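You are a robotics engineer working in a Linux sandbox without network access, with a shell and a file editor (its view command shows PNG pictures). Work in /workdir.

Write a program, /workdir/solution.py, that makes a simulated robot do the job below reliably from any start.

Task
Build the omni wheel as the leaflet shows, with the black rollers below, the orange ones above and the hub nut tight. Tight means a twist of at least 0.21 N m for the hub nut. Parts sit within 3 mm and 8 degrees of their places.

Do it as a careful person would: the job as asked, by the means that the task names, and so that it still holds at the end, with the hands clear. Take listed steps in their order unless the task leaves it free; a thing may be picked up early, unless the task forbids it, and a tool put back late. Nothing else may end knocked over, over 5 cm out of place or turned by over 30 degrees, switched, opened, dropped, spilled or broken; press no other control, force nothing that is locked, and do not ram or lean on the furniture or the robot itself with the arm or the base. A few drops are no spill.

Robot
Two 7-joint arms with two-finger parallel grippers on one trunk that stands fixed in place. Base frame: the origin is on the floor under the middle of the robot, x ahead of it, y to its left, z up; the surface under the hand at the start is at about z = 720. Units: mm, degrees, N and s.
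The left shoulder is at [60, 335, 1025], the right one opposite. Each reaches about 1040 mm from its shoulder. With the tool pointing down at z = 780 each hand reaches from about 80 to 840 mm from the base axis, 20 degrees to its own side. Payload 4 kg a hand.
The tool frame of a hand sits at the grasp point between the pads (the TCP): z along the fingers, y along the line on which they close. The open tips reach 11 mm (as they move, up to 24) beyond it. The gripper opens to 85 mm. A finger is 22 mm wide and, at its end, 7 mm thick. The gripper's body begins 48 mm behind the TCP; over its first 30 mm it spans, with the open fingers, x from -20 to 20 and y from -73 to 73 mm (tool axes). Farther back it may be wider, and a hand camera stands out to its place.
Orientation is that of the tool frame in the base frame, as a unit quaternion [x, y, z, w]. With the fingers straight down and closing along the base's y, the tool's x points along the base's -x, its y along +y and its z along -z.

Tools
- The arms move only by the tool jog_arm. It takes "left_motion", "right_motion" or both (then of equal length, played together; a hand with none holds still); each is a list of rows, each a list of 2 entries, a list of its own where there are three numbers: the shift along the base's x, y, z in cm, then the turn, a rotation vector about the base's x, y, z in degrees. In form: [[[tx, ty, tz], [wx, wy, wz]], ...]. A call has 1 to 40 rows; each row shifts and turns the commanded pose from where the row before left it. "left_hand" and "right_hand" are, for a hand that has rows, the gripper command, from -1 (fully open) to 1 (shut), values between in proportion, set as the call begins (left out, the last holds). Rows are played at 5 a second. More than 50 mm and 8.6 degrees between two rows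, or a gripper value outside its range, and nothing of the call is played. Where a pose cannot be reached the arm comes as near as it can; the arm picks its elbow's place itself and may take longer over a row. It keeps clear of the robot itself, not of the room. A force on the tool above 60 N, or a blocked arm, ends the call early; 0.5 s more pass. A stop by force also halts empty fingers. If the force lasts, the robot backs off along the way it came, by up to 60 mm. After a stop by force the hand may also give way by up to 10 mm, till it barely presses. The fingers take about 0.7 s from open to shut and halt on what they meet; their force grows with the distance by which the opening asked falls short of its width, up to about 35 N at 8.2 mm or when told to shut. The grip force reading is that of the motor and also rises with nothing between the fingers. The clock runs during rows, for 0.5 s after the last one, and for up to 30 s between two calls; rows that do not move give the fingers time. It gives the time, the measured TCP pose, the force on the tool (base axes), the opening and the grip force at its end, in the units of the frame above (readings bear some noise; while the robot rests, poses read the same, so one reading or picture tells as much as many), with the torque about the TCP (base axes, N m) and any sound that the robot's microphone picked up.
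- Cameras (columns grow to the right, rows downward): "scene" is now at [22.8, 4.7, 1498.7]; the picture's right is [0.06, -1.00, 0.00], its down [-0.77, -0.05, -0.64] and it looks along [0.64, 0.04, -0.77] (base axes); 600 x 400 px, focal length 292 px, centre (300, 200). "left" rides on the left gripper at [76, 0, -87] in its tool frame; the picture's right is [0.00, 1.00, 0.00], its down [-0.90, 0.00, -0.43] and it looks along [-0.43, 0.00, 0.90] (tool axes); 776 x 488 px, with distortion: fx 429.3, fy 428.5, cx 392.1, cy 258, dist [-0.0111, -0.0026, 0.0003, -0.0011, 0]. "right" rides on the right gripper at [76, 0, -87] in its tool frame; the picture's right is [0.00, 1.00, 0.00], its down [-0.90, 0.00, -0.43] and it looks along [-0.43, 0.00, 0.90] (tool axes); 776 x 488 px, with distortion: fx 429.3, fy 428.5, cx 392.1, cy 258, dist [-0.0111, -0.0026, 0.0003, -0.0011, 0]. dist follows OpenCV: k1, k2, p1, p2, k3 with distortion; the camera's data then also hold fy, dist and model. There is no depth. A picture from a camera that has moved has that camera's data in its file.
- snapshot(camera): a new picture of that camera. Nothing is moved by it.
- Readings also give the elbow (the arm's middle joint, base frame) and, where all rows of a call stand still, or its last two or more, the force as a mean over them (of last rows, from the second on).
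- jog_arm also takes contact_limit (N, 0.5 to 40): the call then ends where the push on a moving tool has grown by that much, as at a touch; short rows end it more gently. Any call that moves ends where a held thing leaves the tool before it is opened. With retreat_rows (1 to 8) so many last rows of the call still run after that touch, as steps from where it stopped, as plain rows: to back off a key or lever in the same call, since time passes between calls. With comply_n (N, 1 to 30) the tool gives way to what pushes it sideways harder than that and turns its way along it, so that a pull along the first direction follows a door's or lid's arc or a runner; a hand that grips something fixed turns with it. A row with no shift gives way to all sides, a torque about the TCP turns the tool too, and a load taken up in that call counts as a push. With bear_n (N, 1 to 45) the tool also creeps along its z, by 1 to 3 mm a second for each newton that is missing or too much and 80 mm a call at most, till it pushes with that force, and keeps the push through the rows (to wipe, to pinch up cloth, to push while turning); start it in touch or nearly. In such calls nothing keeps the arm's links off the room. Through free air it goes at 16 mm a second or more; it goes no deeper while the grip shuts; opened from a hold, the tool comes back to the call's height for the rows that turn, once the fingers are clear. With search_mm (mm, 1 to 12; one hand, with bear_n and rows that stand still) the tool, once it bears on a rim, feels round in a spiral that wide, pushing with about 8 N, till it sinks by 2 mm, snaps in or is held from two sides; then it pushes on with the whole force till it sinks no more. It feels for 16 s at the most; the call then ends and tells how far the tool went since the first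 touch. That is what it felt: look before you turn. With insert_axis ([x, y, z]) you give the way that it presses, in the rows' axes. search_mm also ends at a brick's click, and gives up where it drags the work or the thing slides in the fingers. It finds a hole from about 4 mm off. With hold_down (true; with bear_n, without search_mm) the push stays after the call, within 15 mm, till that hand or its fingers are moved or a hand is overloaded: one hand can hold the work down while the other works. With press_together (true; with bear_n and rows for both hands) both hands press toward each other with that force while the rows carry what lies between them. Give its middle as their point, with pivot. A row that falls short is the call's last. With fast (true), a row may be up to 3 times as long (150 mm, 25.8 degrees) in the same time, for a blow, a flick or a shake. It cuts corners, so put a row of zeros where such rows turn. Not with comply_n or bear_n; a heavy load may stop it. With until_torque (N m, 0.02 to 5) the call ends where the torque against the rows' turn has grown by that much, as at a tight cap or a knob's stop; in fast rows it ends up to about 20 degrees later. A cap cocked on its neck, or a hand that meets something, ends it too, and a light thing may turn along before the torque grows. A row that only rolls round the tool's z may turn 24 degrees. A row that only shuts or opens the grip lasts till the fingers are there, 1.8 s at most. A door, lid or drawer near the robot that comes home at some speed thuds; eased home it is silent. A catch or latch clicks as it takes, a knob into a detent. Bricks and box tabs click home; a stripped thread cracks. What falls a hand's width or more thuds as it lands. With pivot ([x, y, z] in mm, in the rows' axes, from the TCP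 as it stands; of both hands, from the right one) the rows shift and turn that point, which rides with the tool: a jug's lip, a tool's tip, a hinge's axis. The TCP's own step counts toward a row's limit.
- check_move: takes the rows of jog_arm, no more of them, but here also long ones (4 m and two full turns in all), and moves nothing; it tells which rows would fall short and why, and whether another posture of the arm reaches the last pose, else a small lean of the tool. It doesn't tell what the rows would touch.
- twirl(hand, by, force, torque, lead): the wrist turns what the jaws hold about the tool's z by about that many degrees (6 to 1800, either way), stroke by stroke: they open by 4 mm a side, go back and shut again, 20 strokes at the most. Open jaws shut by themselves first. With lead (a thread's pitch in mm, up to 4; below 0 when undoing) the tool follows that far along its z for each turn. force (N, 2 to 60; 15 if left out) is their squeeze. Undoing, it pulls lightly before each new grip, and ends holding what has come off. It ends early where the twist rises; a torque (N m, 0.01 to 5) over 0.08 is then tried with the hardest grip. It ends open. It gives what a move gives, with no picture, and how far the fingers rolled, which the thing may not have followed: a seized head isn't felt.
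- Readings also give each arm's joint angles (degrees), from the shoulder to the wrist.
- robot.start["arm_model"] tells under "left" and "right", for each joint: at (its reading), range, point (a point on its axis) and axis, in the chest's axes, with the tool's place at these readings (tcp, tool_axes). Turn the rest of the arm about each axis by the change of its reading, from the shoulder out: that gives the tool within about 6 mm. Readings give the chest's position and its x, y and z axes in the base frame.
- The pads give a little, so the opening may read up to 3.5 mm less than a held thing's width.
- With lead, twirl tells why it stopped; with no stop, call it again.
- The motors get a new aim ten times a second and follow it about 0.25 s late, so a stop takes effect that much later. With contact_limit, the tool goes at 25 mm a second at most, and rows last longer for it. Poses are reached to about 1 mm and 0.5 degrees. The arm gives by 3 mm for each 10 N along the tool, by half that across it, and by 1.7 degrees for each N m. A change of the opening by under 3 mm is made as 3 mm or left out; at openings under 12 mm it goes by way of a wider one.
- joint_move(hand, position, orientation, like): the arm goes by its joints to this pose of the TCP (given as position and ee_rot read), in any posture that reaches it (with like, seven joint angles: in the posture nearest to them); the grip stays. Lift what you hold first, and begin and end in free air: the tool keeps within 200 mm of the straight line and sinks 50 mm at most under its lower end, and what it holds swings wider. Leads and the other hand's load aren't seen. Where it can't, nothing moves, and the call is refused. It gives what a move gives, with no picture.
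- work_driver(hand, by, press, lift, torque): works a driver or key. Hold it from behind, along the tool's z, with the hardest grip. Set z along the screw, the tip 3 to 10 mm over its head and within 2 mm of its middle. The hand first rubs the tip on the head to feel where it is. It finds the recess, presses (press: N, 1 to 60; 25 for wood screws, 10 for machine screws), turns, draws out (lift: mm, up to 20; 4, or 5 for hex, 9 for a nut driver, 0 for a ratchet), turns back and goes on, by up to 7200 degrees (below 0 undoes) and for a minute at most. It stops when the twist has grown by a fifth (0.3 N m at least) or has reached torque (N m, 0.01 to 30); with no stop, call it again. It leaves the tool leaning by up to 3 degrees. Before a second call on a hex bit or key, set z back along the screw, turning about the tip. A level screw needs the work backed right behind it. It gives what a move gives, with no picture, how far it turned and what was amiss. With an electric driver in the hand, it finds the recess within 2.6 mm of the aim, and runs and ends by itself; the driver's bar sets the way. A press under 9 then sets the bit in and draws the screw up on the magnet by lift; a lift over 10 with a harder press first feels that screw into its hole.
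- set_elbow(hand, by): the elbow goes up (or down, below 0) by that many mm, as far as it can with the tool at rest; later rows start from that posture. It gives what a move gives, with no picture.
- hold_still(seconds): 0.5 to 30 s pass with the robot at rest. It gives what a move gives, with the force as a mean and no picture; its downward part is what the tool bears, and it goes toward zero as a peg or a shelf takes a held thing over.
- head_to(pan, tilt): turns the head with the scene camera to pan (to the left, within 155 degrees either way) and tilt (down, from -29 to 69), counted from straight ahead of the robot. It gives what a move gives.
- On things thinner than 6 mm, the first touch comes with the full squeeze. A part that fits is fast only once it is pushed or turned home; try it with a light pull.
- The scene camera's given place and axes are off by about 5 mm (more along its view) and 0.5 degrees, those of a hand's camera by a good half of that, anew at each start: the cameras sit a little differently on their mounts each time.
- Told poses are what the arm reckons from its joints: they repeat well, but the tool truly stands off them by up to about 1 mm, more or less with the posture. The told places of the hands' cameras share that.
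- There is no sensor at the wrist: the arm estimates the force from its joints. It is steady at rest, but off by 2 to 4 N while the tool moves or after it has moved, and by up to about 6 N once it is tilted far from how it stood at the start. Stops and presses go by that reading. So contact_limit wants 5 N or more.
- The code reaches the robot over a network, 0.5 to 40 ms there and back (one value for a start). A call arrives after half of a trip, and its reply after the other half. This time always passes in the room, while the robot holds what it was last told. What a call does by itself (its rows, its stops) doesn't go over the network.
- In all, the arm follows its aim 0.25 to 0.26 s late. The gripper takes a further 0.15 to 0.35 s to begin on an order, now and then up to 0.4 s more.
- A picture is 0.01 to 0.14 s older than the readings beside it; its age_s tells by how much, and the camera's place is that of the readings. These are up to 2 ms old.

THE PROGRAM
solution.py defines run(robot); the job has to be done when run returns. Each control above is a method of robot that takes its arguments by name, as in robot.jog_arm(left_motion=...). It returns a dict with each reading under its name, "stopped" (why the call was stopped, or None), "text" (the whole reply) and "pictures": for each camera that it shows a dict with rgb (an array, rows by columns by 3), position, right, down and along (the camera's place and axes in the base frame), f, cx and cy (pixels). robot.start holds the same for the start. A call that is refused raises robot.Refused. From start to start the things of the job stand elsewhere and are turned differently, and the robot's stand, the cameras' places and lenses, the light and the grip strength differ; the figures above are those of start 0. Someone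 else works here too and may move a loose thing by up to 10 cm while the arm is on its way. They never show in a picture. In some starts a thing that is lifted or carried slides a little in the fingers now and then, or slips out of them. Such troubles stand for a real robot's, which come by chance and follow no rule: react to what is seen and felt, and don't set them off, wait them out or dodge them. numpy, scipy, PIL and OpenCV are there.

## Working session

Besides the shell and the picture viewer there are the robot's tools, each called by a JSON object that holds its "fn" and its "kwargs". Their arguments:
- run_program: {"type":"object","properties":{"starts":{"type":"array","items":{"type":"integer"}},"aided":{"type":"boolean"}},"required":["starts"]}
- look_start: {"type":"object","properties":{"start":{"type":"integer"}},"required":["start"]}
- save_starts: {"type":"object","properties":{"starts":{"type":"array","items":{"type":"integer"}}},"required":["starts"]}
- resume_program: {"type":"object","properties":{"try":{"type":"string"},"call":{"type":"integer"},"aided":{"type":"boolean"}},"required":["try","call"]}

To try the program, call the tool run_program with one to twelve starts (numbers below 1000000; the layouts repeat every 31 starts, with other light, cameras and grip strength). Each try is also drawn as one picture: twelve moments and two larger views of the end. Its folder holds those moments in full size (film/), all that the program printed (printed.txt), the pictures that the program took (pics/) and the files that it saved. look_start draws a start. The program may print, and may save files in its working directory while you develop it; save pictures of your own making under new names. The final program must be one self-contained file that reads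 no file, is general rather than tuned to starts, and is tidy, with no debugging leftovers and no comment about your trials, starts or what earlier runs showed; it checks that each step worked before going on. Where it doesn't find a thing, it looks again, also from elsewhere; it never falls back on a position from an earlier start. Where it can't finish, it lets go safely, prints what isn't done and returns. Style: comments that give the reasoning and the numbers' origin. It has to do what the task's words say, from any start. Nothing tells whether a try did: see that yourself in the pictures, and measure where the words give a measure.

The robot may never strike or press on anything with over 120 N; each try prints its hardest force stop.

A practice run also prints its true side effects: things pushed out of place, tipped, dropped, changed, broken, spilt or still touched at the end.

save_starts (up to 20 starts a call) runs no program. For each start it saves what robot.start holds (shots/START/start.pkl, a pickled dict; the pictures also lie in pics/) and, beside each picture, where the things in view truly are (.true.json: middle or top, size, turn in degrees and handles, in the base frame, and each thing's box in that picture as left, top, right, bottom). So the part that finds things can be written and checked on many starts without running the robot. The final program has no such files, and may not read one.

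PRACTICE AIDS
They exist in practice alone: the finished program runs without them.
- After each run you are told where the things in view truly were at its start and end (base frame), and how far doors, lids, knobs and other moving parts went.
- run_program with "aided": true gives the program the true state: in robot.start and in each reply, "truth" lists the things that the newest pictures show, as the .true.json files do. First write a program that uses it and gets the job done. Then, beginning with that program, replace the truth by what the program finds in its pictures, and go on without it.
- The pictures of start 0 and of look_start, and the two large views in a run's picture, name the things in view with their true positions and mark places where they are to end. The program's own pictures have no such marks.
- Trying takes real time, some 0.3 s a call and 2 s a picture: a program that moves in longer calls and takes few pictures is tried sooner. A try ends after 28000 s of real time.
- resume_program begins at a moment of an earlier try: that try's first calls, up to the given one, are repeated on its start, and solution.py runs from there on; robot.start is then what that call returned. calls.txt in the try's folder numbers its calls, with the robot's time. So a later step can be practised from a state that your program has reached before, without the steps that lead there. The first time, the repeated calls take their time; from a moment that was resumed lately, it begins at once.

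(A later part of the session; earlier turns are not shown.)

View /workdir/pics/all_scene.png

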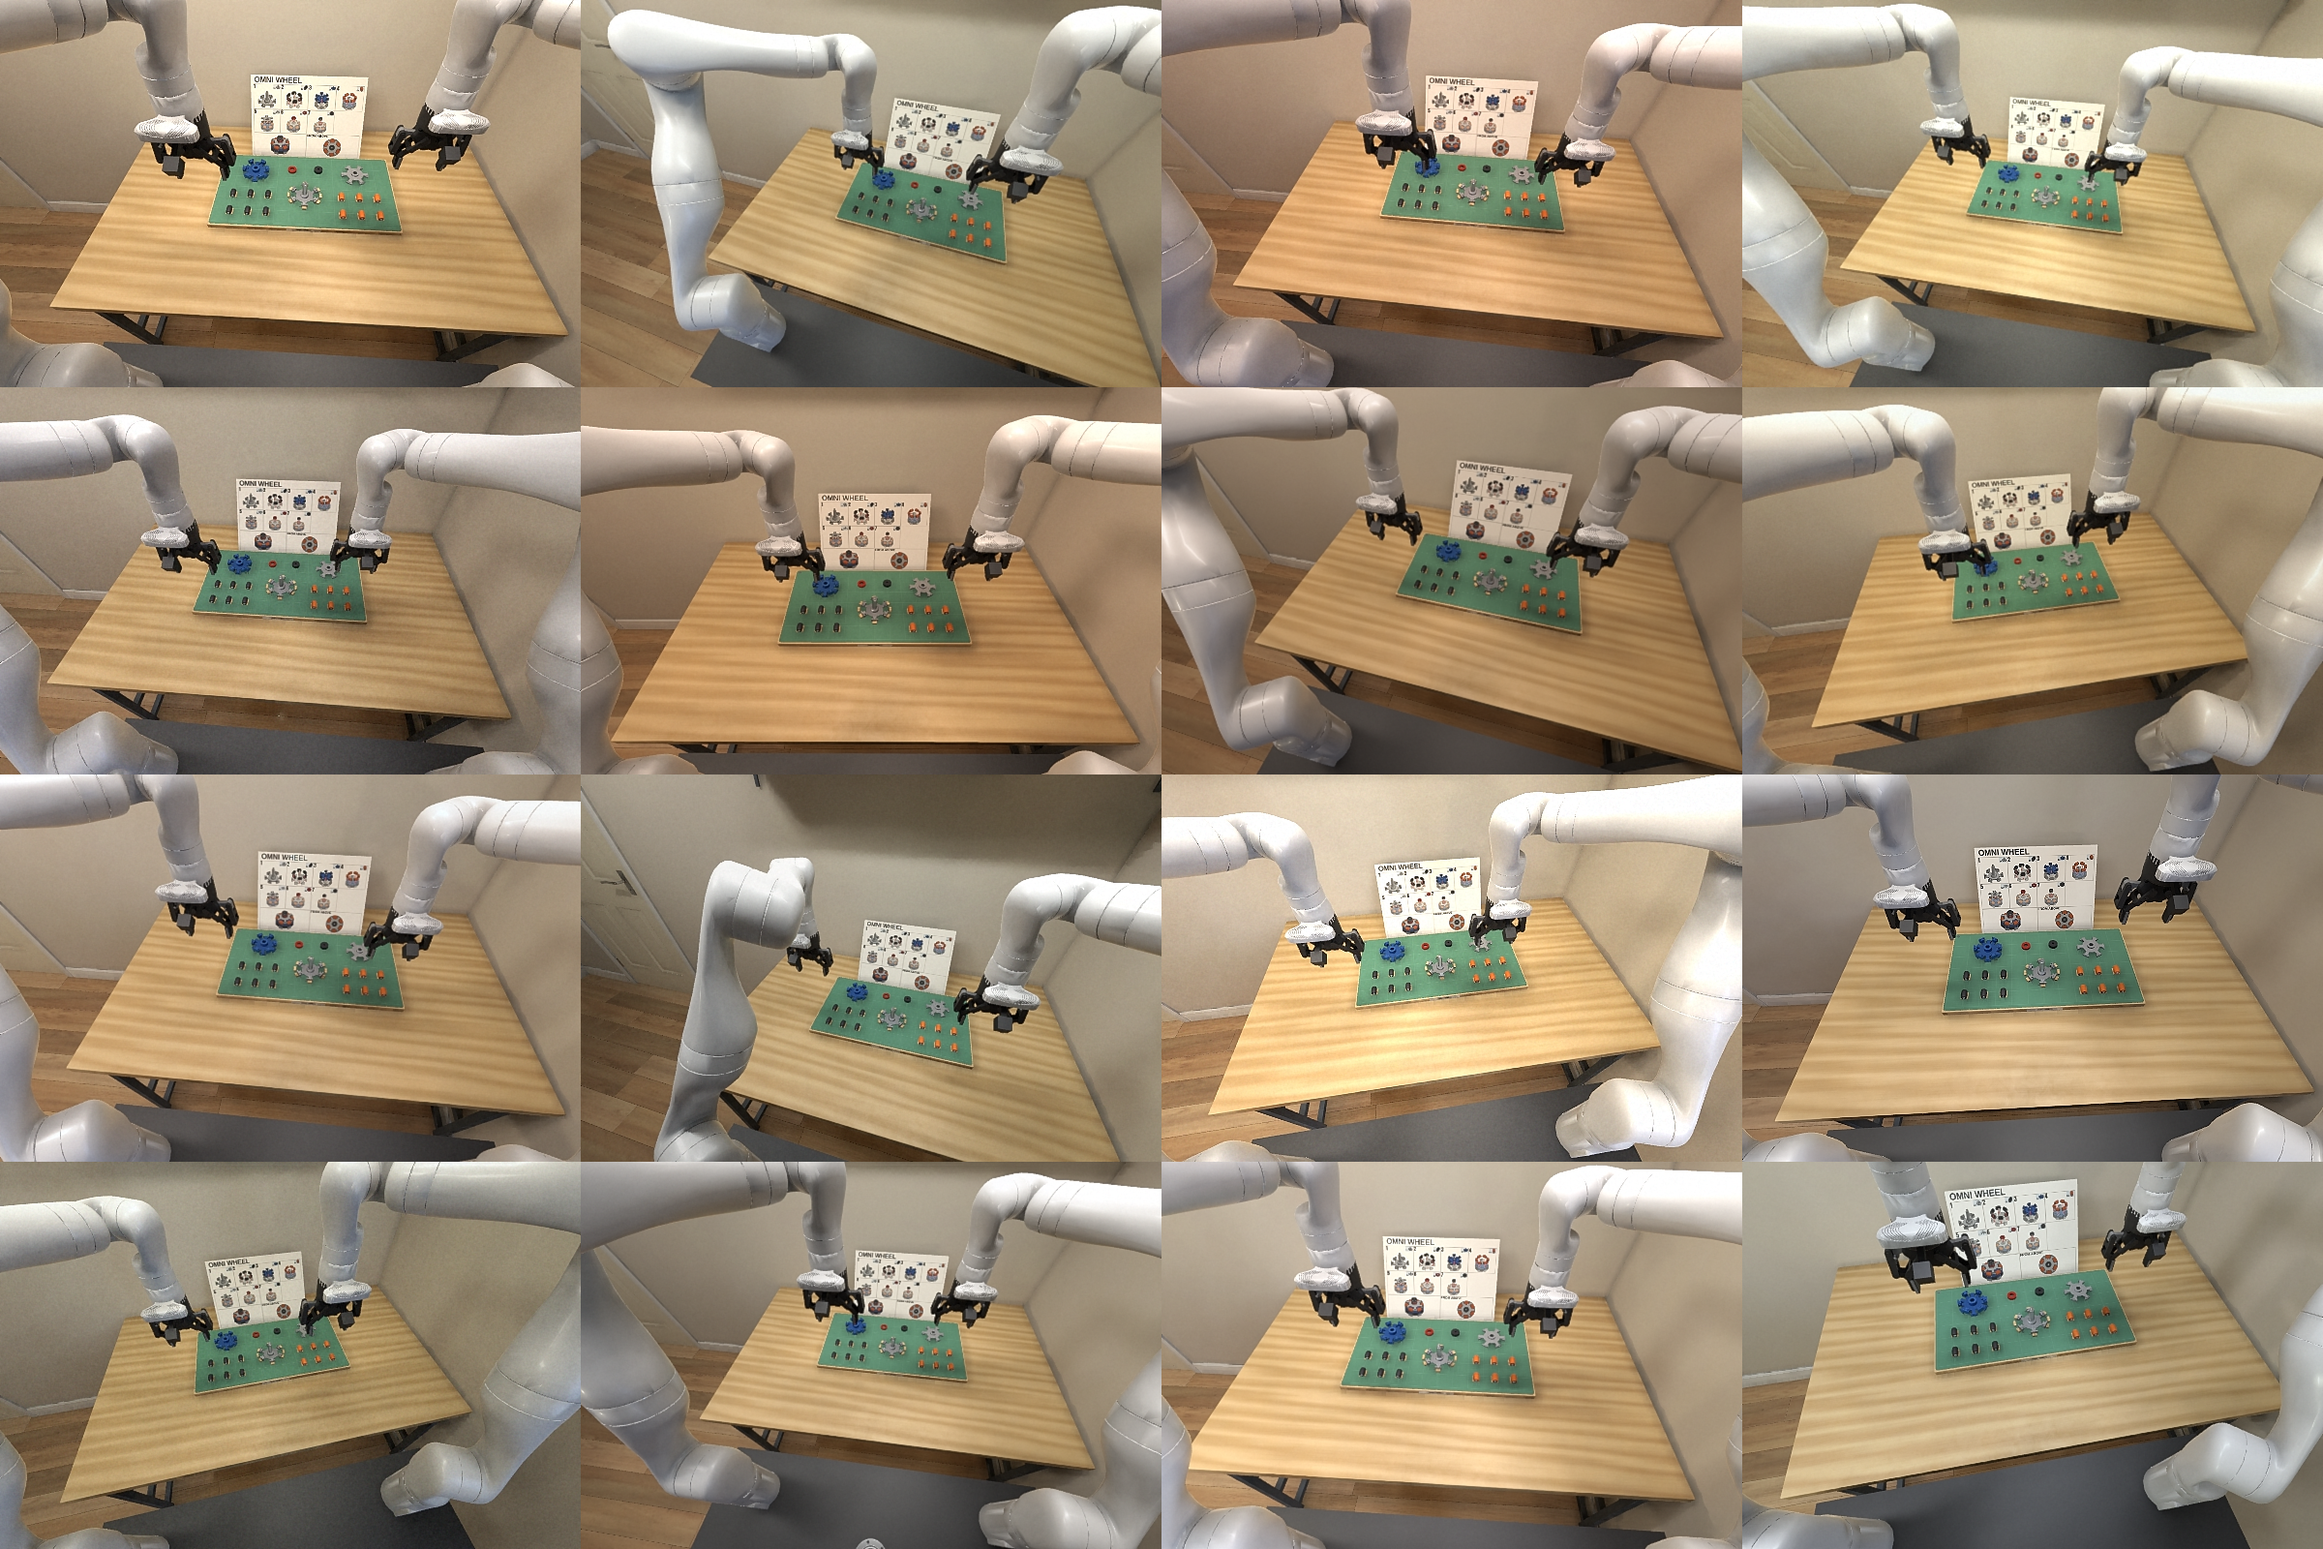

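```bash
mkdir -p /workdir/dev; cd /workdir; cat > dev/base.py <<'E'
import numpy as np, cv2, pickle
from scipy.spatial.transform import Rotation as Rot
DOWN=np.array([[-1.,0,0],[0,1,0],[0,0,-1]])
CAM_P=np.array([76.,0,-87])
def Rz(a): return Rot.from_euler('z',a,degrees=True).as_matrix()
def Ry(a): return Rot.from_euler('y',a,degrees=True).as_matrix()
def Rx(a): return Rot.from_euler('x',a,degrees=True).as_matrix()
class H:
    def __init__(s,robot):
        s.r=robot; s.last=dict(robot.start); s.n=0
        s.cmd={h:s.pose(h) for h in('left','right')}
    def pose(s,h):
        return np.array(s.last[h+'_position'],float), Rot.from_quat(s.last[h+'_ee_rot']).as_matrix()
    def upd(s,o):
        s.last.update(o); return o
    def rows(s,h,p,R,step=45,turn=8,frm=None):
        p0,R0=frm or s.pose(h)
        d=np.array(p,float)-p0; w=Rot.from_matrix(R@R0.T).as_rotvec(degrees=True)
        n=int(max(1,np.ceil(np.linalg.norm(d)/step),np.ceil(np.linalg.norm(w)/turn)))
        return [[list(d/n/10),list(w/n)]]*n
    def go(s,h,p,R=None,grip=None,step=45,turn=8,still=0,**kw):
        if R is None: R=s.pose(h)[1]
        rows=s.rows(h,p,R,step,turn)+[[[0,0,0],[0,0,0]]]*still
        while rows:
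            a={h+'_motion':rows[:40]}; rows=rows[40:]
            if grip is not None: a[h+'_hand']=grip
            o=s.upd(s.r.jog_arm(**a,**kw))
            if o['stopped']: print('STOP',o['stopped']); break
        pp,RR=s.pose(h)
        print(h,'t',o['time'],'at',pp,'err',np.round(pp-p,1),'rot err',np.round(Rot.from_matrix(RR@R.T).as_rotvec(degrees=True),2),'F',o[h+'_wrist_force'],'open',o[h+'_opening'],'J',o[h+'_joint angles'],'pics',list(o.get('pictures',{}) or {}))
        return o
    def snap(s,c,name=None):
        o=s.r.snapshot(camera=c); p=o['pictures'][c]
        if name:
            d=dict(p); d['tool']=s.pose(c) if c!='scene' else None; d['opening']=s.last.get(c+'_opening')
            pickle.dump(d,open(name+'.pkl','wb')); cv2.imwrite(name+'.png',np.ascontiguousarray(p['rgb'][:,:,::-1]))
        return p
    def look(s,h,target,dist,pitch,yaw=0,name=None):
        # pitch: camera axis from vertical, toward +x turned by yaw
        R=Rz(yaw)@Ry(-(pitch-25.6))@DOWN
        al=R@np.array([-0.432,0,0.902])
        p=np.array(target,float)-al*dist-R@CAM_P
        s.go(h,p,R); return s.snap(h,name)
E
cat > dev/e1.py <<'E'
def run(robot):
    m=H(robot)
    o=m.look('right',[935,-10,852],330,62,name='leaf0')
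    print(o.keys())
    up=np.array([0.44,0,0.9])
    for i,(y,v) in enumerate([(-110,70),(90,70),(90,-40),(-110,-40)]):
        m.look('right',np.array([935,y,852])+up*v,190,58,name=f'leaf{i+1}')
    m.go('right',[600,-100,950],DOWN)
    m.look('right',[620,-10,760],200,0,name='base0')
    m.look('right',[620,-10,760],170,25.6,name='base1')
    m.look('right',[620,-10,760],190,55,name='base2')
    m.look('right',[747,-190,750],160,25.6,name='cover1')
    m.look('right',[762,-10,750],150,25.6,name='nut1')
    m.look('right',[565,-195,750],140,25.6,name='or1')
    m.go('right',[500,-250,950],DOWN)
    m.look('left',[747,170,750],160,25.6,name='mid1')
    o=m.look('left',[747,170,750],180,50,name='mid2')
    print(m.last['text'])
E
cat dev/base.py dev/e1.py > solution.py
```

```text
(no output)
```

{"fn": "run_program", "kwargs": {"starts": [0]}}

```text
start 0: the program ran to its end; ended at 30 s after 28 calls; force stops 0; side effects: none; picture: runs/004_start0/film.png
truly, at the start (base frame, mm): black roller middle [565.0, 115.0, 750.0], turned -90.0 degrees; black roller middle [565.0, 175.0, 750.0], turned -90.0 degrees; black roller middle [565.0, 235.0, 750.0], turned -90.0 degrees; black roller middle [637.0, 115.0, 750.0], turned -90.0 degrees; black roller middle [637.0, 175.0, 750.0], turned -90.0 degrees; black roller middle [637.0, 235.0, 750.0], turned -90.0 degrees; orange roller middle [565.0, -135.0, 750.0], turned -90.0 degrees; orange roller middle [565.0, -195.0, 750.0], turned -90.0 degrees; orange roller middle [565.0, -255.0, 750.0], turned -90.0 degrees; orange roller middle [637.0, -135.0, 750.0], turned -90.0 degrees; orange roller middle [637.0, -195.0, 750.0], turned -90.0 degrees; orange roller middle [637.0, -255.0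, 750.0], turned -90.0 degrees; middle plate middle [747.0, 170.0, 752.0], turned -90.0 degrees; cover plate middle [747.0, -190.0, 748.0], turned -90.0 degrees; thrust collar middle [762.0, 38.0, 744.0], turned -90.0 degrees; hub nut middle [762.0, -58.0, 747.0], turned -90.0 degrees
truly, at the end (base frame, mm): black roller middle [565.0, 115.0, 750.0], turned -90.0 degrees; black roller middle [565.0, 175.0, 750.0], turned -90.0 degrees; black roller middle [565.0, 235.0, 750.0], turned -90.0 degrees; black roller middle [637.0, 115.0, 750.0], turned -90.0 degrees; black roller middle [637.0, 175.0, 750.0], turned -90.0 degrees; black roller middle [637.0, 235.0, 750.0], turned -90.0 degrees; orange roller middle [565.0, -135.0, 750.0], turned -90.0 degrees; orange roller middle [565.0, -195.0, 750.0], turned -90.0 degrees; orange roller middle [565.0, -255.0, 750.0], turned -90.0 degrees; orange roller middle [637.0, -135.0, 750.0], turned -90.0 degrees; orange roller middle [637.0, -195.0, 750.0], turned -90.0 degrees; orange roller middle [637.0, -255.0, 750.0], turned -90.0 degrees; middle plate middle [747.0, 170.0, 752.0], turned -90.0 degrees; cover plate middle [747.0, -190.0, 748.0], turned -90.0 degrees; thrust collar middle [762.0, 38.0, 744.0], turned -90.0 degrees; hub nut middle [762.0, -58.0, 747.0], turned -90.0 degrees
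9.0] pics []
right t 11.8 at [599.7 -99.9 950.7] err [-0.3  0.1  0.7] rot err [ 0.34 -0.34  0.  ] F [-0.4, -1.9, 2.5] open 85.3 J [2.5, 50.0, -48.8, 61.5, 35.5, 81.8, 135.7] pics []
right t 13.5 at [631.3 -44.4 886.8] err [-19.7 -34.4  38.1] rot err [ 0.14 -9.39  0.09] F [-1.7, -1.5, 1.7] open 85.3 J [22.4, 76.9, -43.3, 4.1, 35.2, 114.6, 152.5] pics []
right t 15.2 at [622.2 -10.4 826.4] err [-0.4 -0.4  0.1] rot err [-0.11  0.   -0.11] F [0.0, -0.3, 1.3] open 85.3 J [14.1, 64.3, -44.4, 53.0, 40.7, 75.4, 130.5] pics []
right t 16.9 at [573.1  -9.9 830.9] err [-0.2  0.1  0.4] rot err [ 0.03 -0.15 -0.11] F [0.0, -1.4, 1.6] open 85.3 J [31.0, 43.1, -16.5, 97.5, 64.2, 33.7, 85.7] pics []
right t 19.0 at [ 754.1 -188.2  807.1] err [ 0.2  1.8 -0.2] rot err [0.23 0.23 0.23] F [-1.3, -0.5, 0.4] open 85.3 J [2.3, 77.9, -60.2, 25.7, 57.9, 88.8, 155.8] pics []
right t 20.3 at [ 760.3 -120.   803.1] err [ -12.9 -110.     4.8] rot err [ 0.11 -0.34  0.  ] F [-1.2, -0.5, 1.9] open 85.3 J [16.0, 83.3, -57.8, 3.0, 57.5, 94.8, 161.5] pics []
right t 23.5 at [ 580.6 -194.5  788.7] err [ 0.1  0.5 -0.6] rot err [ 0.    0.   -0.11] F [1.2, -0.6, 1.2] open 85.3 J [-15.0, 63.2, -60.0, 84.5, 57.5, 66.3, 124.7] pics []
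right t 25.1 at [ 499.9 -250.4  950.5] err [-0.1 -0.4  0.5] rot err [ 0.   -0.34  0.  ] F [-0.2, -0.5, 1.3] open 85.3 J [-30.8, 44.4, -73.8, 93.2, 44.0, 76.3, 130.2] pics []
left t 27.8 at [754.1 169.7 807.4] err [ 0.2 -0.3  0.1] rot err [0.   0.11 0.  ] F [0.4, 1.6, -1.0] open 85.3 J [9.1, 73.5, -21.9, 23.9, 21.0, 84.2, 162.2] pics []
left t 29.6 at [713.2 170.1 819. ] err [-1.1  0.1  1.1] rot err [ 0.16 -0.31 -0.2 ] F [1.5, 1.8, -1.4] open 85.3 J [6.4, 49.7, -18.9, 82.9, 43.1, 31.3, 130.5] pics []
time: 29.6
left_position: [713.2, 170.1, 819.0]
left_ee_rot: [0.002, 0.977, 0.001, 0.214]
left_wrist_force: [1.5, 1.8, -1.4]
left_moment: [-0.17, 0.08, -0.13]
left_opening: 85.3
left_finger_force: 0.0
left_joint angles: [6.4, 49.7, -18.9, 82.9, 43.1, 31.3, 130.5]
left_elbow: [378.0, 300.0, 1299.1]
right_position: [500.0, -250.1, 950.4]
right_ee_rot: [0.001, 1.0, 0.0, 0.001]
right_wrist_force: [0.1, -0.8, 1.4]
right_moment: [0.11, 0.08, 0.23]
right_opening: 85.3
right_finger_force: 0.0
right_joint angles: [-30.7, 44.6, -73.7, 93.0, 43.9, 76.5, 130.2]
right_elbow: [305.0, -486.9, 1328.8]
left joints allow a turn about the tool's z of: [60.0, -360.0]
chest position: [0.2, 0.2, 1025.0]
chest axes: [[1.0, 0.0, 0.0], [0.0, 1.0, 0.0], [0.0, 0.0, 1.0]]
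head pan, tilt: [3.4, 50.3]
```

```bash
cd /workdir; ls runs/004_start0 ; cut -c1-200 runs/004_start0/printed.txt | head -8; python3 -c "
import cv2,numpy as np
d='runs/004_start0/'
import glob
f=lambda n: cv2.imread(glob.glob(d+'**/'+n+'.png',recursive=True)[0])[::-1,::-1]
cv2.imwrite('pics/a.png',np.vstack([np.hstack([f('leaf2'),f('leaf1')]),np.hstack([f('leaf3'),f('leaf4')])]))
cv2.imwrite('pics/b.png',cv2.resize(f('leaf0'),None,fx=1.6,fy=1.6,interpolation=cv2.INTER_CUBIC))
"
```

```text
base0.pkl
base0.png
base1.pkl
base1.png
base2.pkl
base2.png
calls.txt
cover1.pkl
cover1.png
film
film.png
leaf0.pkl
leaf0.png
leaf1.pkl
leaf1.png
leaf2.pkl
leaf2.png
leaf3.pkl
leaf3.png
leaf4.pkl
leaf4.png
mid1.pkl
mid1.png
mid2.pkl
mid2.png
nut1.pkl
nut1.png
or1.pkl
or1.png
pics
printed.txt
solution.py
right t 3.2 at [756.  -10.6 983. ] err [-0.4 -0.6  0.9] rot err [-0.04 -0.07 -0.25] F [-0.2, -0.3, 1.0] open 85.3 J [15.3, 51.8, -40.9, 59.0, 64.1, 58.4, 117.4] pics []
dict_keys(['position', 'right', 'down', 'along', 'f', 'cx', 'cy', 'fy', 'dist', 'model', 'age_s', 'rgb'])
right t 6.2 at [891.4 -95.2 980.8] err [-24.1  14.8  -2.2] rot err [ 0.05 -0.84  0.25] F [0.0, 0.0, 1.3] open 85.3 J [18.1, 72.2, -44.9, 4.9, 55.8, 73.3, 158.4] pics []
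right t 7.1 at [891.  -89.4 981. ] err [ -24.5 -179.4   -2. ] rot err [ 0.16 -0.95  0.28] F [0.4, -0.9, 1.4] open 85.3 J [19.7, 73.3, -44.8, 1.2, 55.7, 74.4, 159.8] pics []
right t 8.3 at [884.6 -54.8 961.6] err [  17.5 -144.8   77.6] rot err [ 0.3  -1.06  0.21] F [-1.4, -0.8, 1.9] open 85.3 J [22.5, 74.9, -43.4, 1.2, 56.0, 73.3, 156.5] pics []
right t 9.8 at [ 867.7 -110.2  884.3] err [ 0.6 -0.2  0.3] rot err [-0.11 -0.23 -0.03] F [-1.1, -2.1, 1.1] open 85.3 J [8.4, 66.6, -37.8, 40.8, 56.1, 53.5, 139.0] pics []
right t 11.8 at [599.7 -99.9 950.7] err [-0.3  0.1  0.7] rot err [ 0.34 -0.34  0.  ] F [-0.4, -1.9, 2.5] open 85.3 J [2.5, 50.0, -48.8, 61.5, 35.5, 81.8, 135.7] pics []
right t 13.5 at [631.3 -44.4 886.8] err [-19.7 -34.4  38.1] rot err [ 0.14 -9.39  0.09] F [-1.7, -1.5, 1.7] open 85.3 J [22.4, 76.9, -43.3, 4.1, 35.2, 114.6, 152.5] pics []
```

View /workdir/pics/b.png

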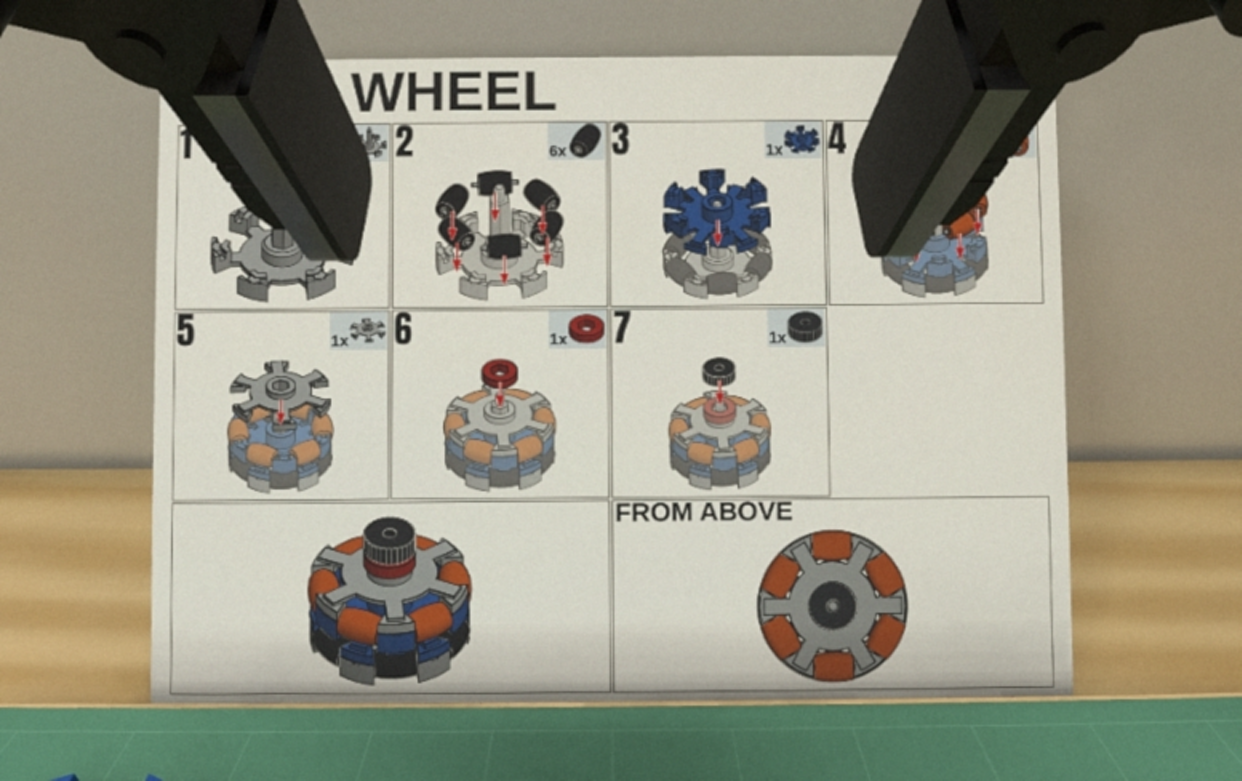

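View /workdir/pics/a.png

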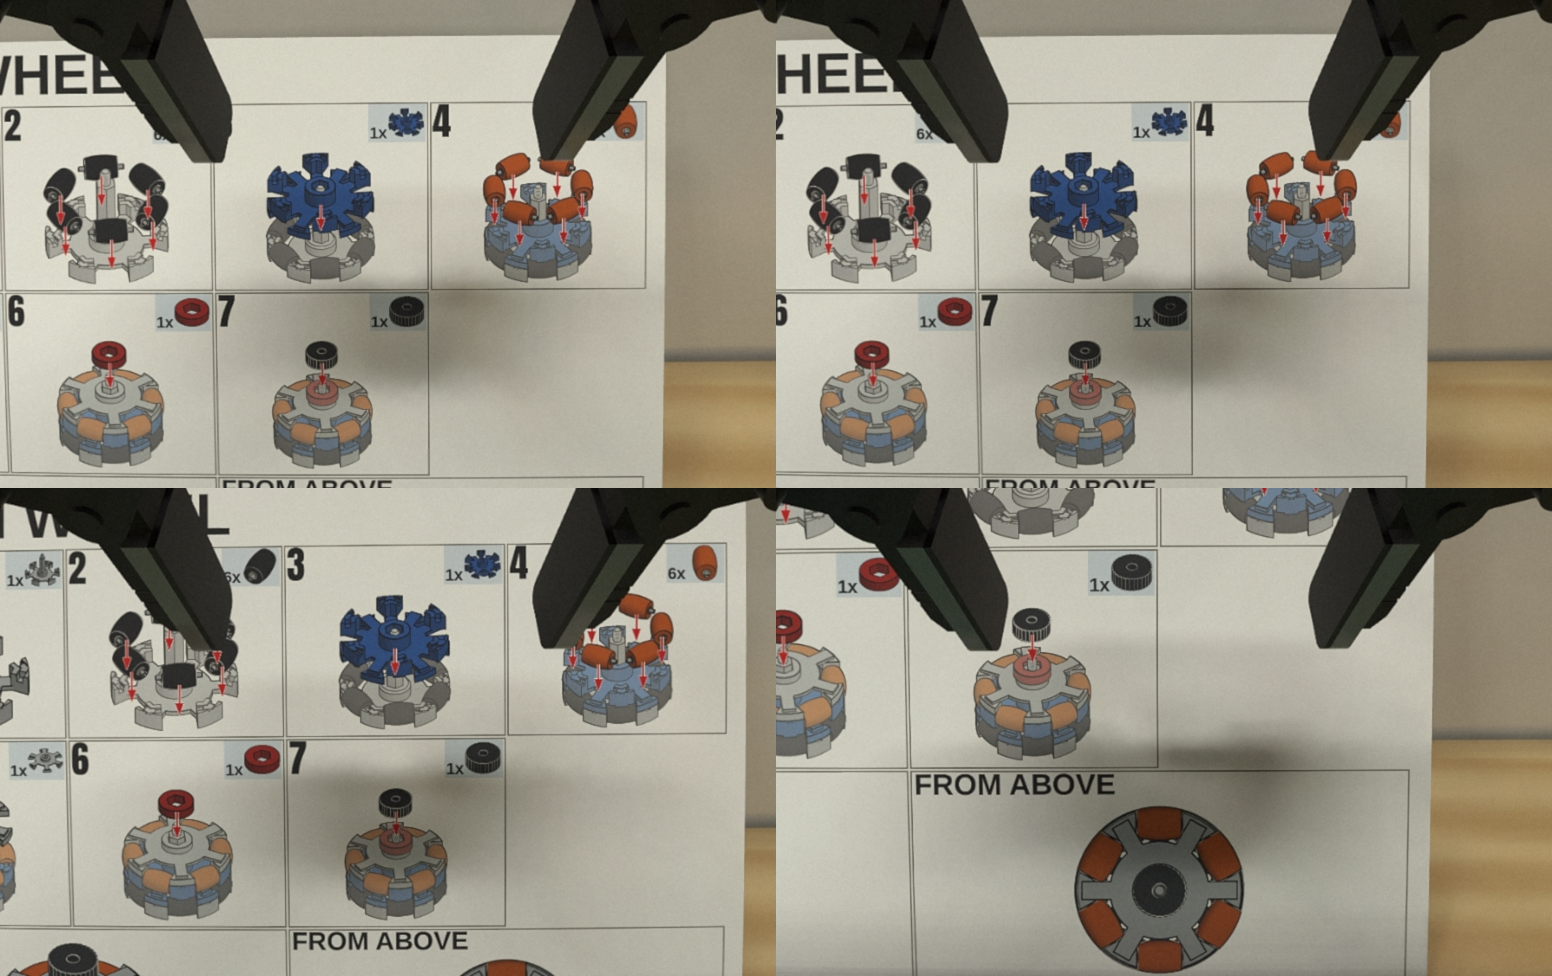

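```bash
cd /workdir; cat > dev/mont.py <<'E'
import cv2,numpy as np,sys
# usage: mont.py out dir cols scale x0,y0,x1,y1 names...
out,d,cols,sc,box=sys.argv[1:6]; cols=int(cols); sc=float(sc); x0,y0,x1,y1=map(int,box.split(','))
ims=[]
for n in sys.argv[6:]:
    im=cv2.imread(f'{d}/{n}.png')[y0:y1,x0:x1]
    im=(255*(im/255.)**0.75).astype(np.uint8)
    im=cv2.resize(im,None,fx=sc,fy=sc,interpolation=cv2.INTER_CUBIC)
    cv2.putText(im,n,(5,18),0,0.6,(0,255,255),1); ims.append(im)
while len(ims)%cols: ims.append(np.zeros_like(ims[0]))
cv2.imwrite(out,np.vstack([np.hstack(ims[i:i+cols]) for i in range(0,len(ims),cols)]))
E
python3 dev/mont.py pics/a.png runs/004_start0 2 2.2 222,100,562,420 base1 base2 mid1 mid2
python3 dev/mont.py pics/b.png runs/004_start0 2 2 200,100,600,400 base0 cover1 nut1 or1
```

```text
(no output)
```

View /workdir/pics/a.png

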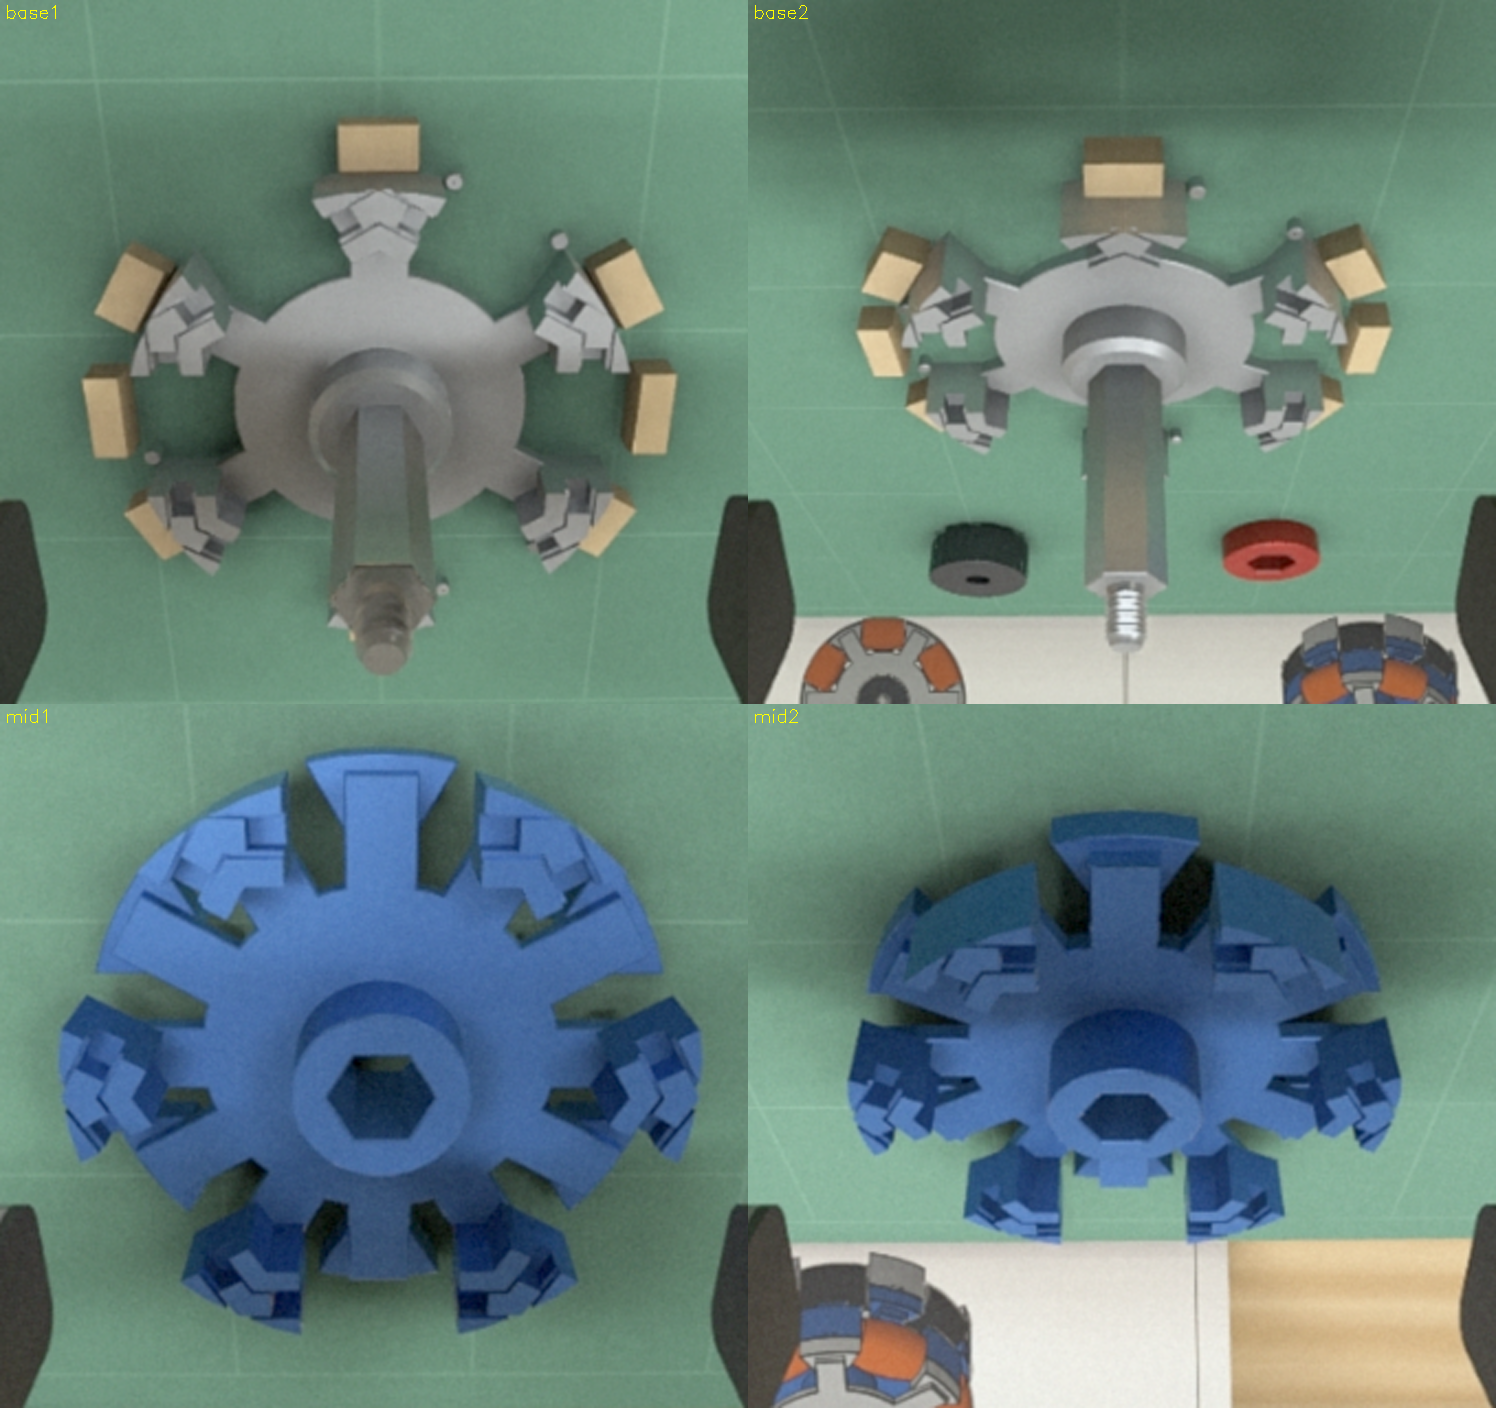

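View /workdir/pics/b.png

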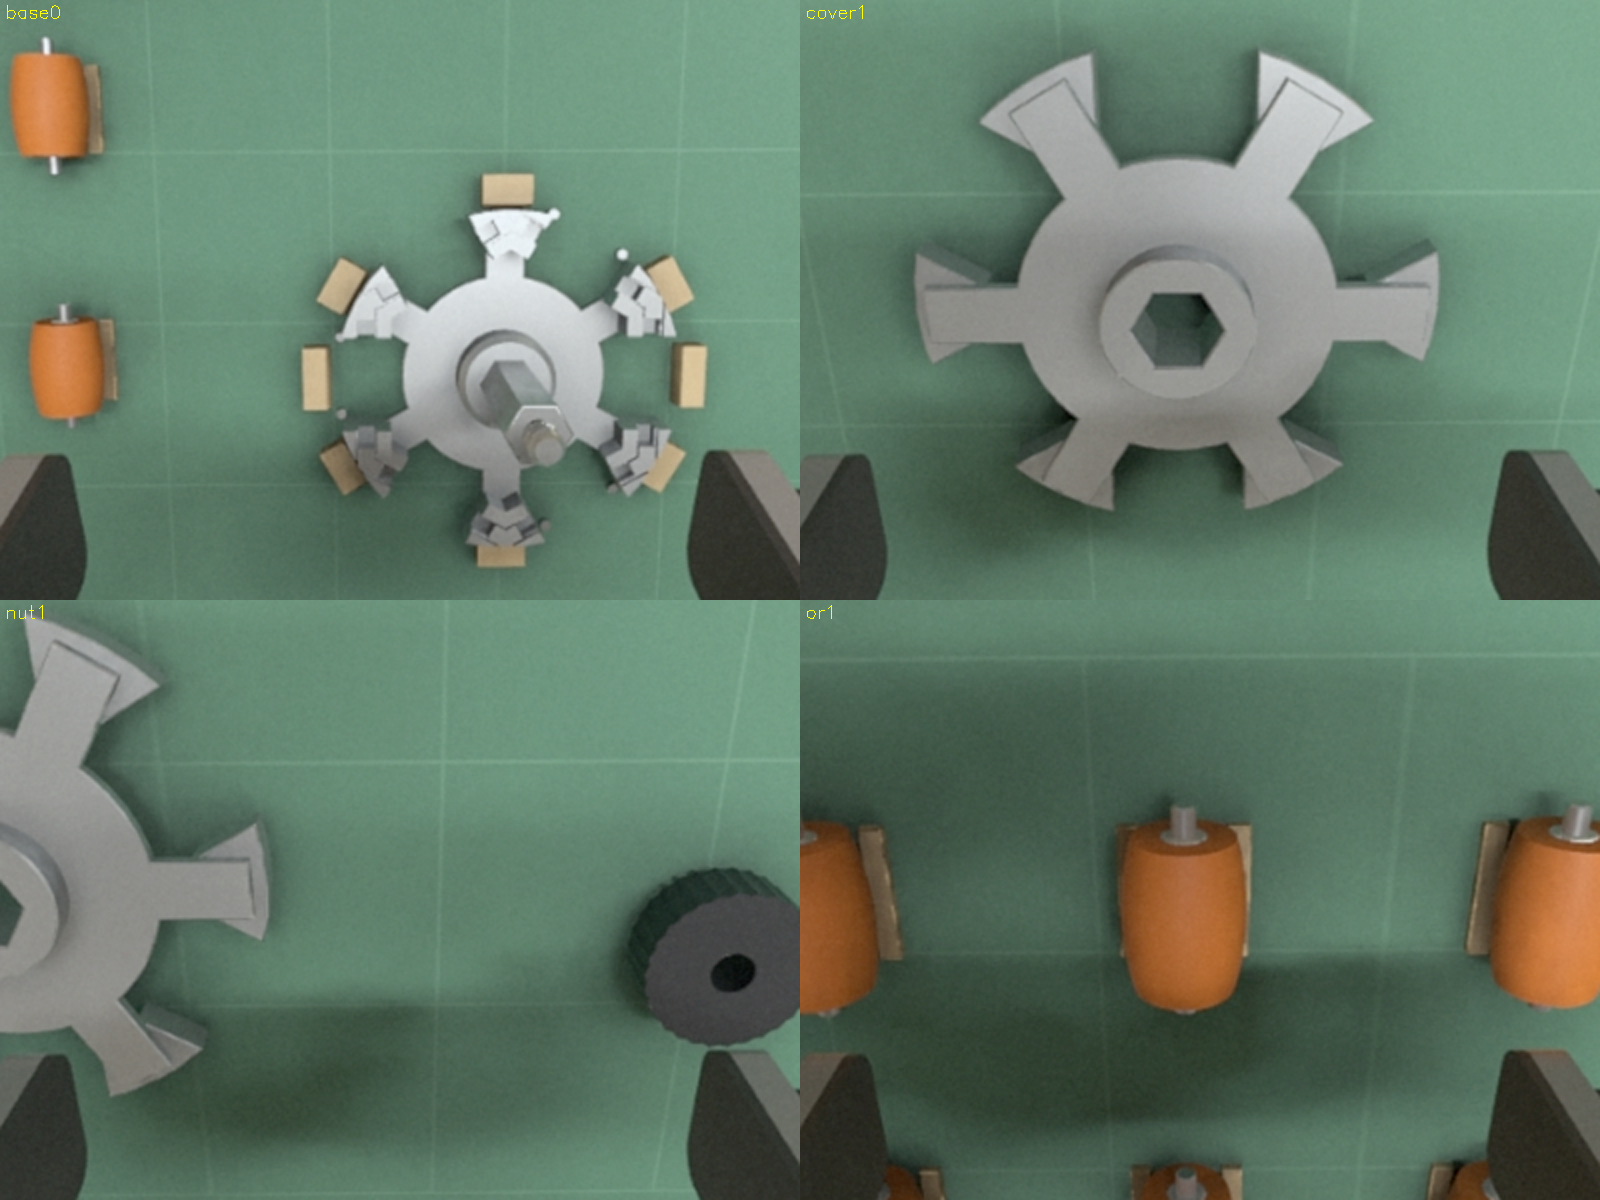

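```bash
cd /workdir; sed -i "s/^        print(h,'t',o\['time'\].*$/        if np.linalg.norm(pp-p)>2 or VERB: print(h,'t',o['time'],'at',pp,'err',np.round(pp-p,1),'rot err',np.round(Rot.from_matrix(RR@R.T).as_rotvec(degrees=True),2),'F',o[h+'_wrist_force'],'open',o[h+'_opening'],'J',o[h+'_joint angles'])/; s/^CAM_P=/VERB=False\nCAM_P=/" dev/base.py
cat > dev/e2.py <<'E'
def run(robot):
    m=H(robot)
    C=np.array([572,-10,752])
    m.go('left',[450,350,1000],DOWN)
    m.go('right',[560,-60,900],DOWN)
    for yaw in (0,30,60,90,120,150,180):
        m.look('right',C,165,25.6,yaw,name=f'b_v{yaw}')
    m.go('right',[560,-60,900],Rz(90)@DOWN)
    m.look('right',C,170,5,180,name='b_top180')
    m.go('right',[560,-60,900],Rz(90)@DOWN)
    m.look('right',C+[0,0,15],230,68,90,name='b_low90')
    m.look('right',C+[0,0,15],230,68,45,name='b_low45')
    m.look('right',C+[0,0,15],230,68,0,name='b_low0')
    m.go('right',[560,-60,900],DOWN)
    m.look('right',C,175,3,0,name='b_top0')
    m.go('right',[600,-150,900],DOWN)
    P=np.array([697,-190,748])
    m.look('right',P,150,25.6,0,name='c_v0')
    m.look('right',P,150,25.6,90,name='c_v90')
    m.look('right',P+[0,0,15],215,68,30,name='c_low30')
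    m.go('right',[600,-150,900],DOWN)
    P=np.array([712,-58,748])
    m.look('right',P,135,35,0,name='n_v0')
    m.look('right',P+[0,0,15],205,68,45,name='n_low')
    m.go('right',[600,-150,900],DOWN)
    P=np.array([515,-195,750])
    m.look('right',P,135,25.6,0,name='r_v0')
    m.look('right',P,135,25.6,90,name='r_v90')
    m.look('right',P+[0,0,15],205,68,90,name='r_low90')
    m.look('right',P+[0,0,15],205,68,0,name='r_low0')
    m.go('right',[450,-300,950],DOWN)
    P=np.array([697,170,755])
    m.go('left',[600,170,900],DOWN)
    m.look('left',P,150,25.6,0,name='m_v0')
    m.look('left',P,150,25.6,90,name='m_v90')
    m.look('left',P,150,25.6,180,name='m_v180')
    m.go('left',[600,170,900],Rz(90)@DOWN)
    m.look('left',P+[0,0,15],215,68,0,name='m_low0')
    m.look('left',P+[0,0,15],215,68,-30,name='m_low-30')
    m.go('left',[600,170,900],DOWN)
    P=np.array([712,38,748])
    m.look('left',P,135,35,0,name='k_v0')
    m.look('left',P+[0,0,15],205,68,-30,name='k_low')
    m.go('left',[600,170,900],DOWN)
    m.go('left',[520,100,900],Rz(90)@DOWN)
    m.go('right',[500,-200,900],Rz(90)@DOWN)
    m.go('left',[520,100,900],Rz(-90+360-90)@DOWN) if False else None
    m.go('left',[520,100,900],Rz(0)@DOWN)
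    m.go('left',[640,100,900],Rz(0)@DOWN)
    m.go('right',[400,-150,950],DOWN)
    m.look('right',[640,100,900],260,88,15,name='g_85')
    for g,n in((0.3,'g_30'),(0.55,'g_19'),(1,'g_0')):
        o=m.go('left',[640,100,900],DOWN,grip=g,still=5); print(g,o['left_opening'],o['left_finger_force'])
        m.snap('right',n); m.snap('left',n+'_own')
E
cat dev/base.py dev/e2.py > solution.py
```

```text
(no output)
```

{"fn": "run_program", "kwargs": {"starts": [1]}}

```text
start 1: the program ran to its end; ended at 95 s after 85 calls; force stops 0; side effects: none; picture: runs/005_start1/film.png
truly, at the start (base frame, mm): black roller middle [515.0, 115.0, 750.0], turned -90.0 degrees; black roller middle [515.0, 175.0, 750.0], turned -90.0 degrees; black roller middle [515.0, 235.0, 750.0], turned -90.0 degrees; black roller middle [587.0, 115.0, 750.0], turned -90.0 degrees; black roller middle [587.0, 175.0, 750.0], turned -90.0 degrees; black roller middle [587.0, 235.0, 750.0], turned -90.0 degrees; orange roller middle [515.0, -135.0, 750.0], turned -90.0 degrees; orange roller middle [515.0, -195.0, 750.0], turned -90.0 degrees; orange roller middle [515.0, -255.0, 750.0], turned -90.0 degrees; orange roller middle [587.0, -135.0, 750.0], turned -90.0 degrees; orange roller middle [587.0, -195.0, 750.0], turned -90.0 degrees; orange roller middle [587.0, -255.0, 750.0], turned -90.0 degrees; middle plate middle [697.0, 170.0, 752.0], turned -90.0 degrees; cover plate middle [697.0, -190.0, 748.0], turned -90.0 degrees; thrust collar middle [712.0, 38.0, 744.0], turned -90.0 degrees; hub nut middle [712.0, -58.0, 747.0], turned -90.0 degrees
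truly, at the end (base frame, mm): black roller middle [515.0, 115.0, 750.0], turned -90.0 degrees; black roller middle [515.0, 175.0, 750.0], turned -90.0 degrees; black roller middle [515.0, 235.0, 750.0], turned -90.0 degrees; black roller middle [587.0, 115.0, 750.0], turned -90.0 degrees; black roller middle [587.0, 175.0, 750.0], turned -90.0 degrees; black roller middle [587.0, 235.0, 750.0], turned -90.0 degrees; orange roller middle [515.0, -255.0, 750.0], turned -90.0 degrees; orange roller middle [587.0, -135.0, 750.0], turned -90.0 degrees; middle plate middle [697.0, 170.0, 752.0], turned -90.0 degrees; cover plate middle [665.0, -133.0, 748.0], turned -90.0 degrees; thrust collar middle [712.0, 38.0, 744.0], turned -90.0 degrees; hub nut middle [712.0, -58.0, 747.0], turned -90.0 degrees; spindle plate middle [592.0, -10.0, 777.0], turned -90.0 degrees; green work board middle [627.0, -10.0, 733.0], turned -90.0 degrees; wheel leaflet middle [894.0, -10.0, 853.0], turned -90.0 degrees
right t 9.4 at [573.5  -5.6 814.2] err [3.9 0.3 0.4] rot err [ -0.1    0.06 -52.68] F [-1.2, -0.3, 0.4] open 85.2 J [6.3, 86.8, -101.1, 65.3, 91.6, 101.6, 175.4]
right t 10.2 at [573.6  -5.6 814.3] err [5.7 2.  0.5] rot err [-1.200e-01  3.000e-02 -8.268e+01] F [-1.3, -0.4, 0.4] open 85.2 J [6.3, 86.8, -101.1, 65.3, 91.6, 101.6, 175.4]
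right t 10.9 at [573.5  -5.6 814.2] err [6.2 4.4 0.4] rot err [  -0.14    0.   -112.68] F [-1.3, -0.3, 0.4] open 85.2 J [6.3, 86.8, -101.1, 65.3, 91.6, 101.6, 175.4]
right t 11.7 at [572.5  -7.  814.9] err [ 12.5  53.  -85.1] rot err [ -0.08   0.08 -22.68] F [-1.2, -0.6, -0.1] open 85.2 J [6.5, 88.0, -103.8, 65.7, 93.8, 103.5, 175.3]
right t 12.4 at [572.7  -7.1 815. ] err [26.4  2.9  1.8] rot err [  20.09   13.47 -111.31] F [-1.2, -0.7, -0.1] open 85.2 J [6.5, 88.0, -103.7, 65.7, 93.8, 103.5, 175.3]
right t 13.1 at [573.2  -7.9 816.3] err [ 13.2  52.1 -83.7] rot err [ -0.16   0.16 -22.68] F [-1.4, -0.7, -0.9] open 85.2 J [6.4, 87.8, -103.7, 65.7, 93.7, 103.5, 175.4]
right t 13.9 at [571.7 -18.1 817.7] err [ -0.3  90.4 -22.5] rot err [-38.15   7.37 -20.39] F [-0.2, -0.8, -0.3] open 85.2 J [1.4, 85.8, -99.9, 71.8, 89.2, 97.0, 175.1]
right t 26.5 at [ 704.  -185.6  796.3] err [ 7.  -6.8  0. ] rot err [ -0.08   0.25 -52.7 ] F [-0.3, -1.5, 0.1] open 85.2 J [-7.3, 84.8, -92.9, 49.0, 87.8, 95.8, 175.4]
right t 40.6 at [ 518.8 -180.7  784.6] err [ 3.8 -3.4 -0.2] rot err [  0.     0.16 -16.67] F [-0.5, -0.9, 1.3] open 85.2 J [-18.3, 93.9, -105.5, 96.7, 92.1, 105.8, 175.7]
right t 41.4 at [ 519.  -181.   784.8] err [  4.   89.3 -44. ] rot err [-42.09   6.17 -15.9 ] F [-0.4, -0.9, 1.4] open 85.2 J [-18.3, 93.9, -105.5, 96.7, 92.1, 105.8, 175.6]
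right t 44.5 at [ 447.7 -193.3  824.7] err [ 8.   1.7 -4.1] rot err [-2.58  3.31  6.01] F [-0.6, -2.7, 0.5] open 85.2 J [-13.8, 75.5, -85.9, 145.0, 115.5, 100.2, 55.7]
left t 74.7 at [599.4 170.4 898. ] err [-0.6  0.4 -2. ] rot err [-0.34  0.11 -0.11] F [-0.2, 1.4, 1.4] open 85.2 J [37.5, 45.7, 41.5, 74.8, 149.4, -70.6, 5.4]
right t 80.5 at [ 492.1 -215.1  907.8] err [ -7.9 -15.1   7.8] rot err [  0.16  -0.16 -14.06] F [-1.4, -0.7, -1.1] open 85.2 J [-20.2, 85.1, -118.6, 97.3, 80.7, 117.4, 175.3]
0.3 29.5 0.1
0.55 18.8 0.0
1 0.0 29.8
```

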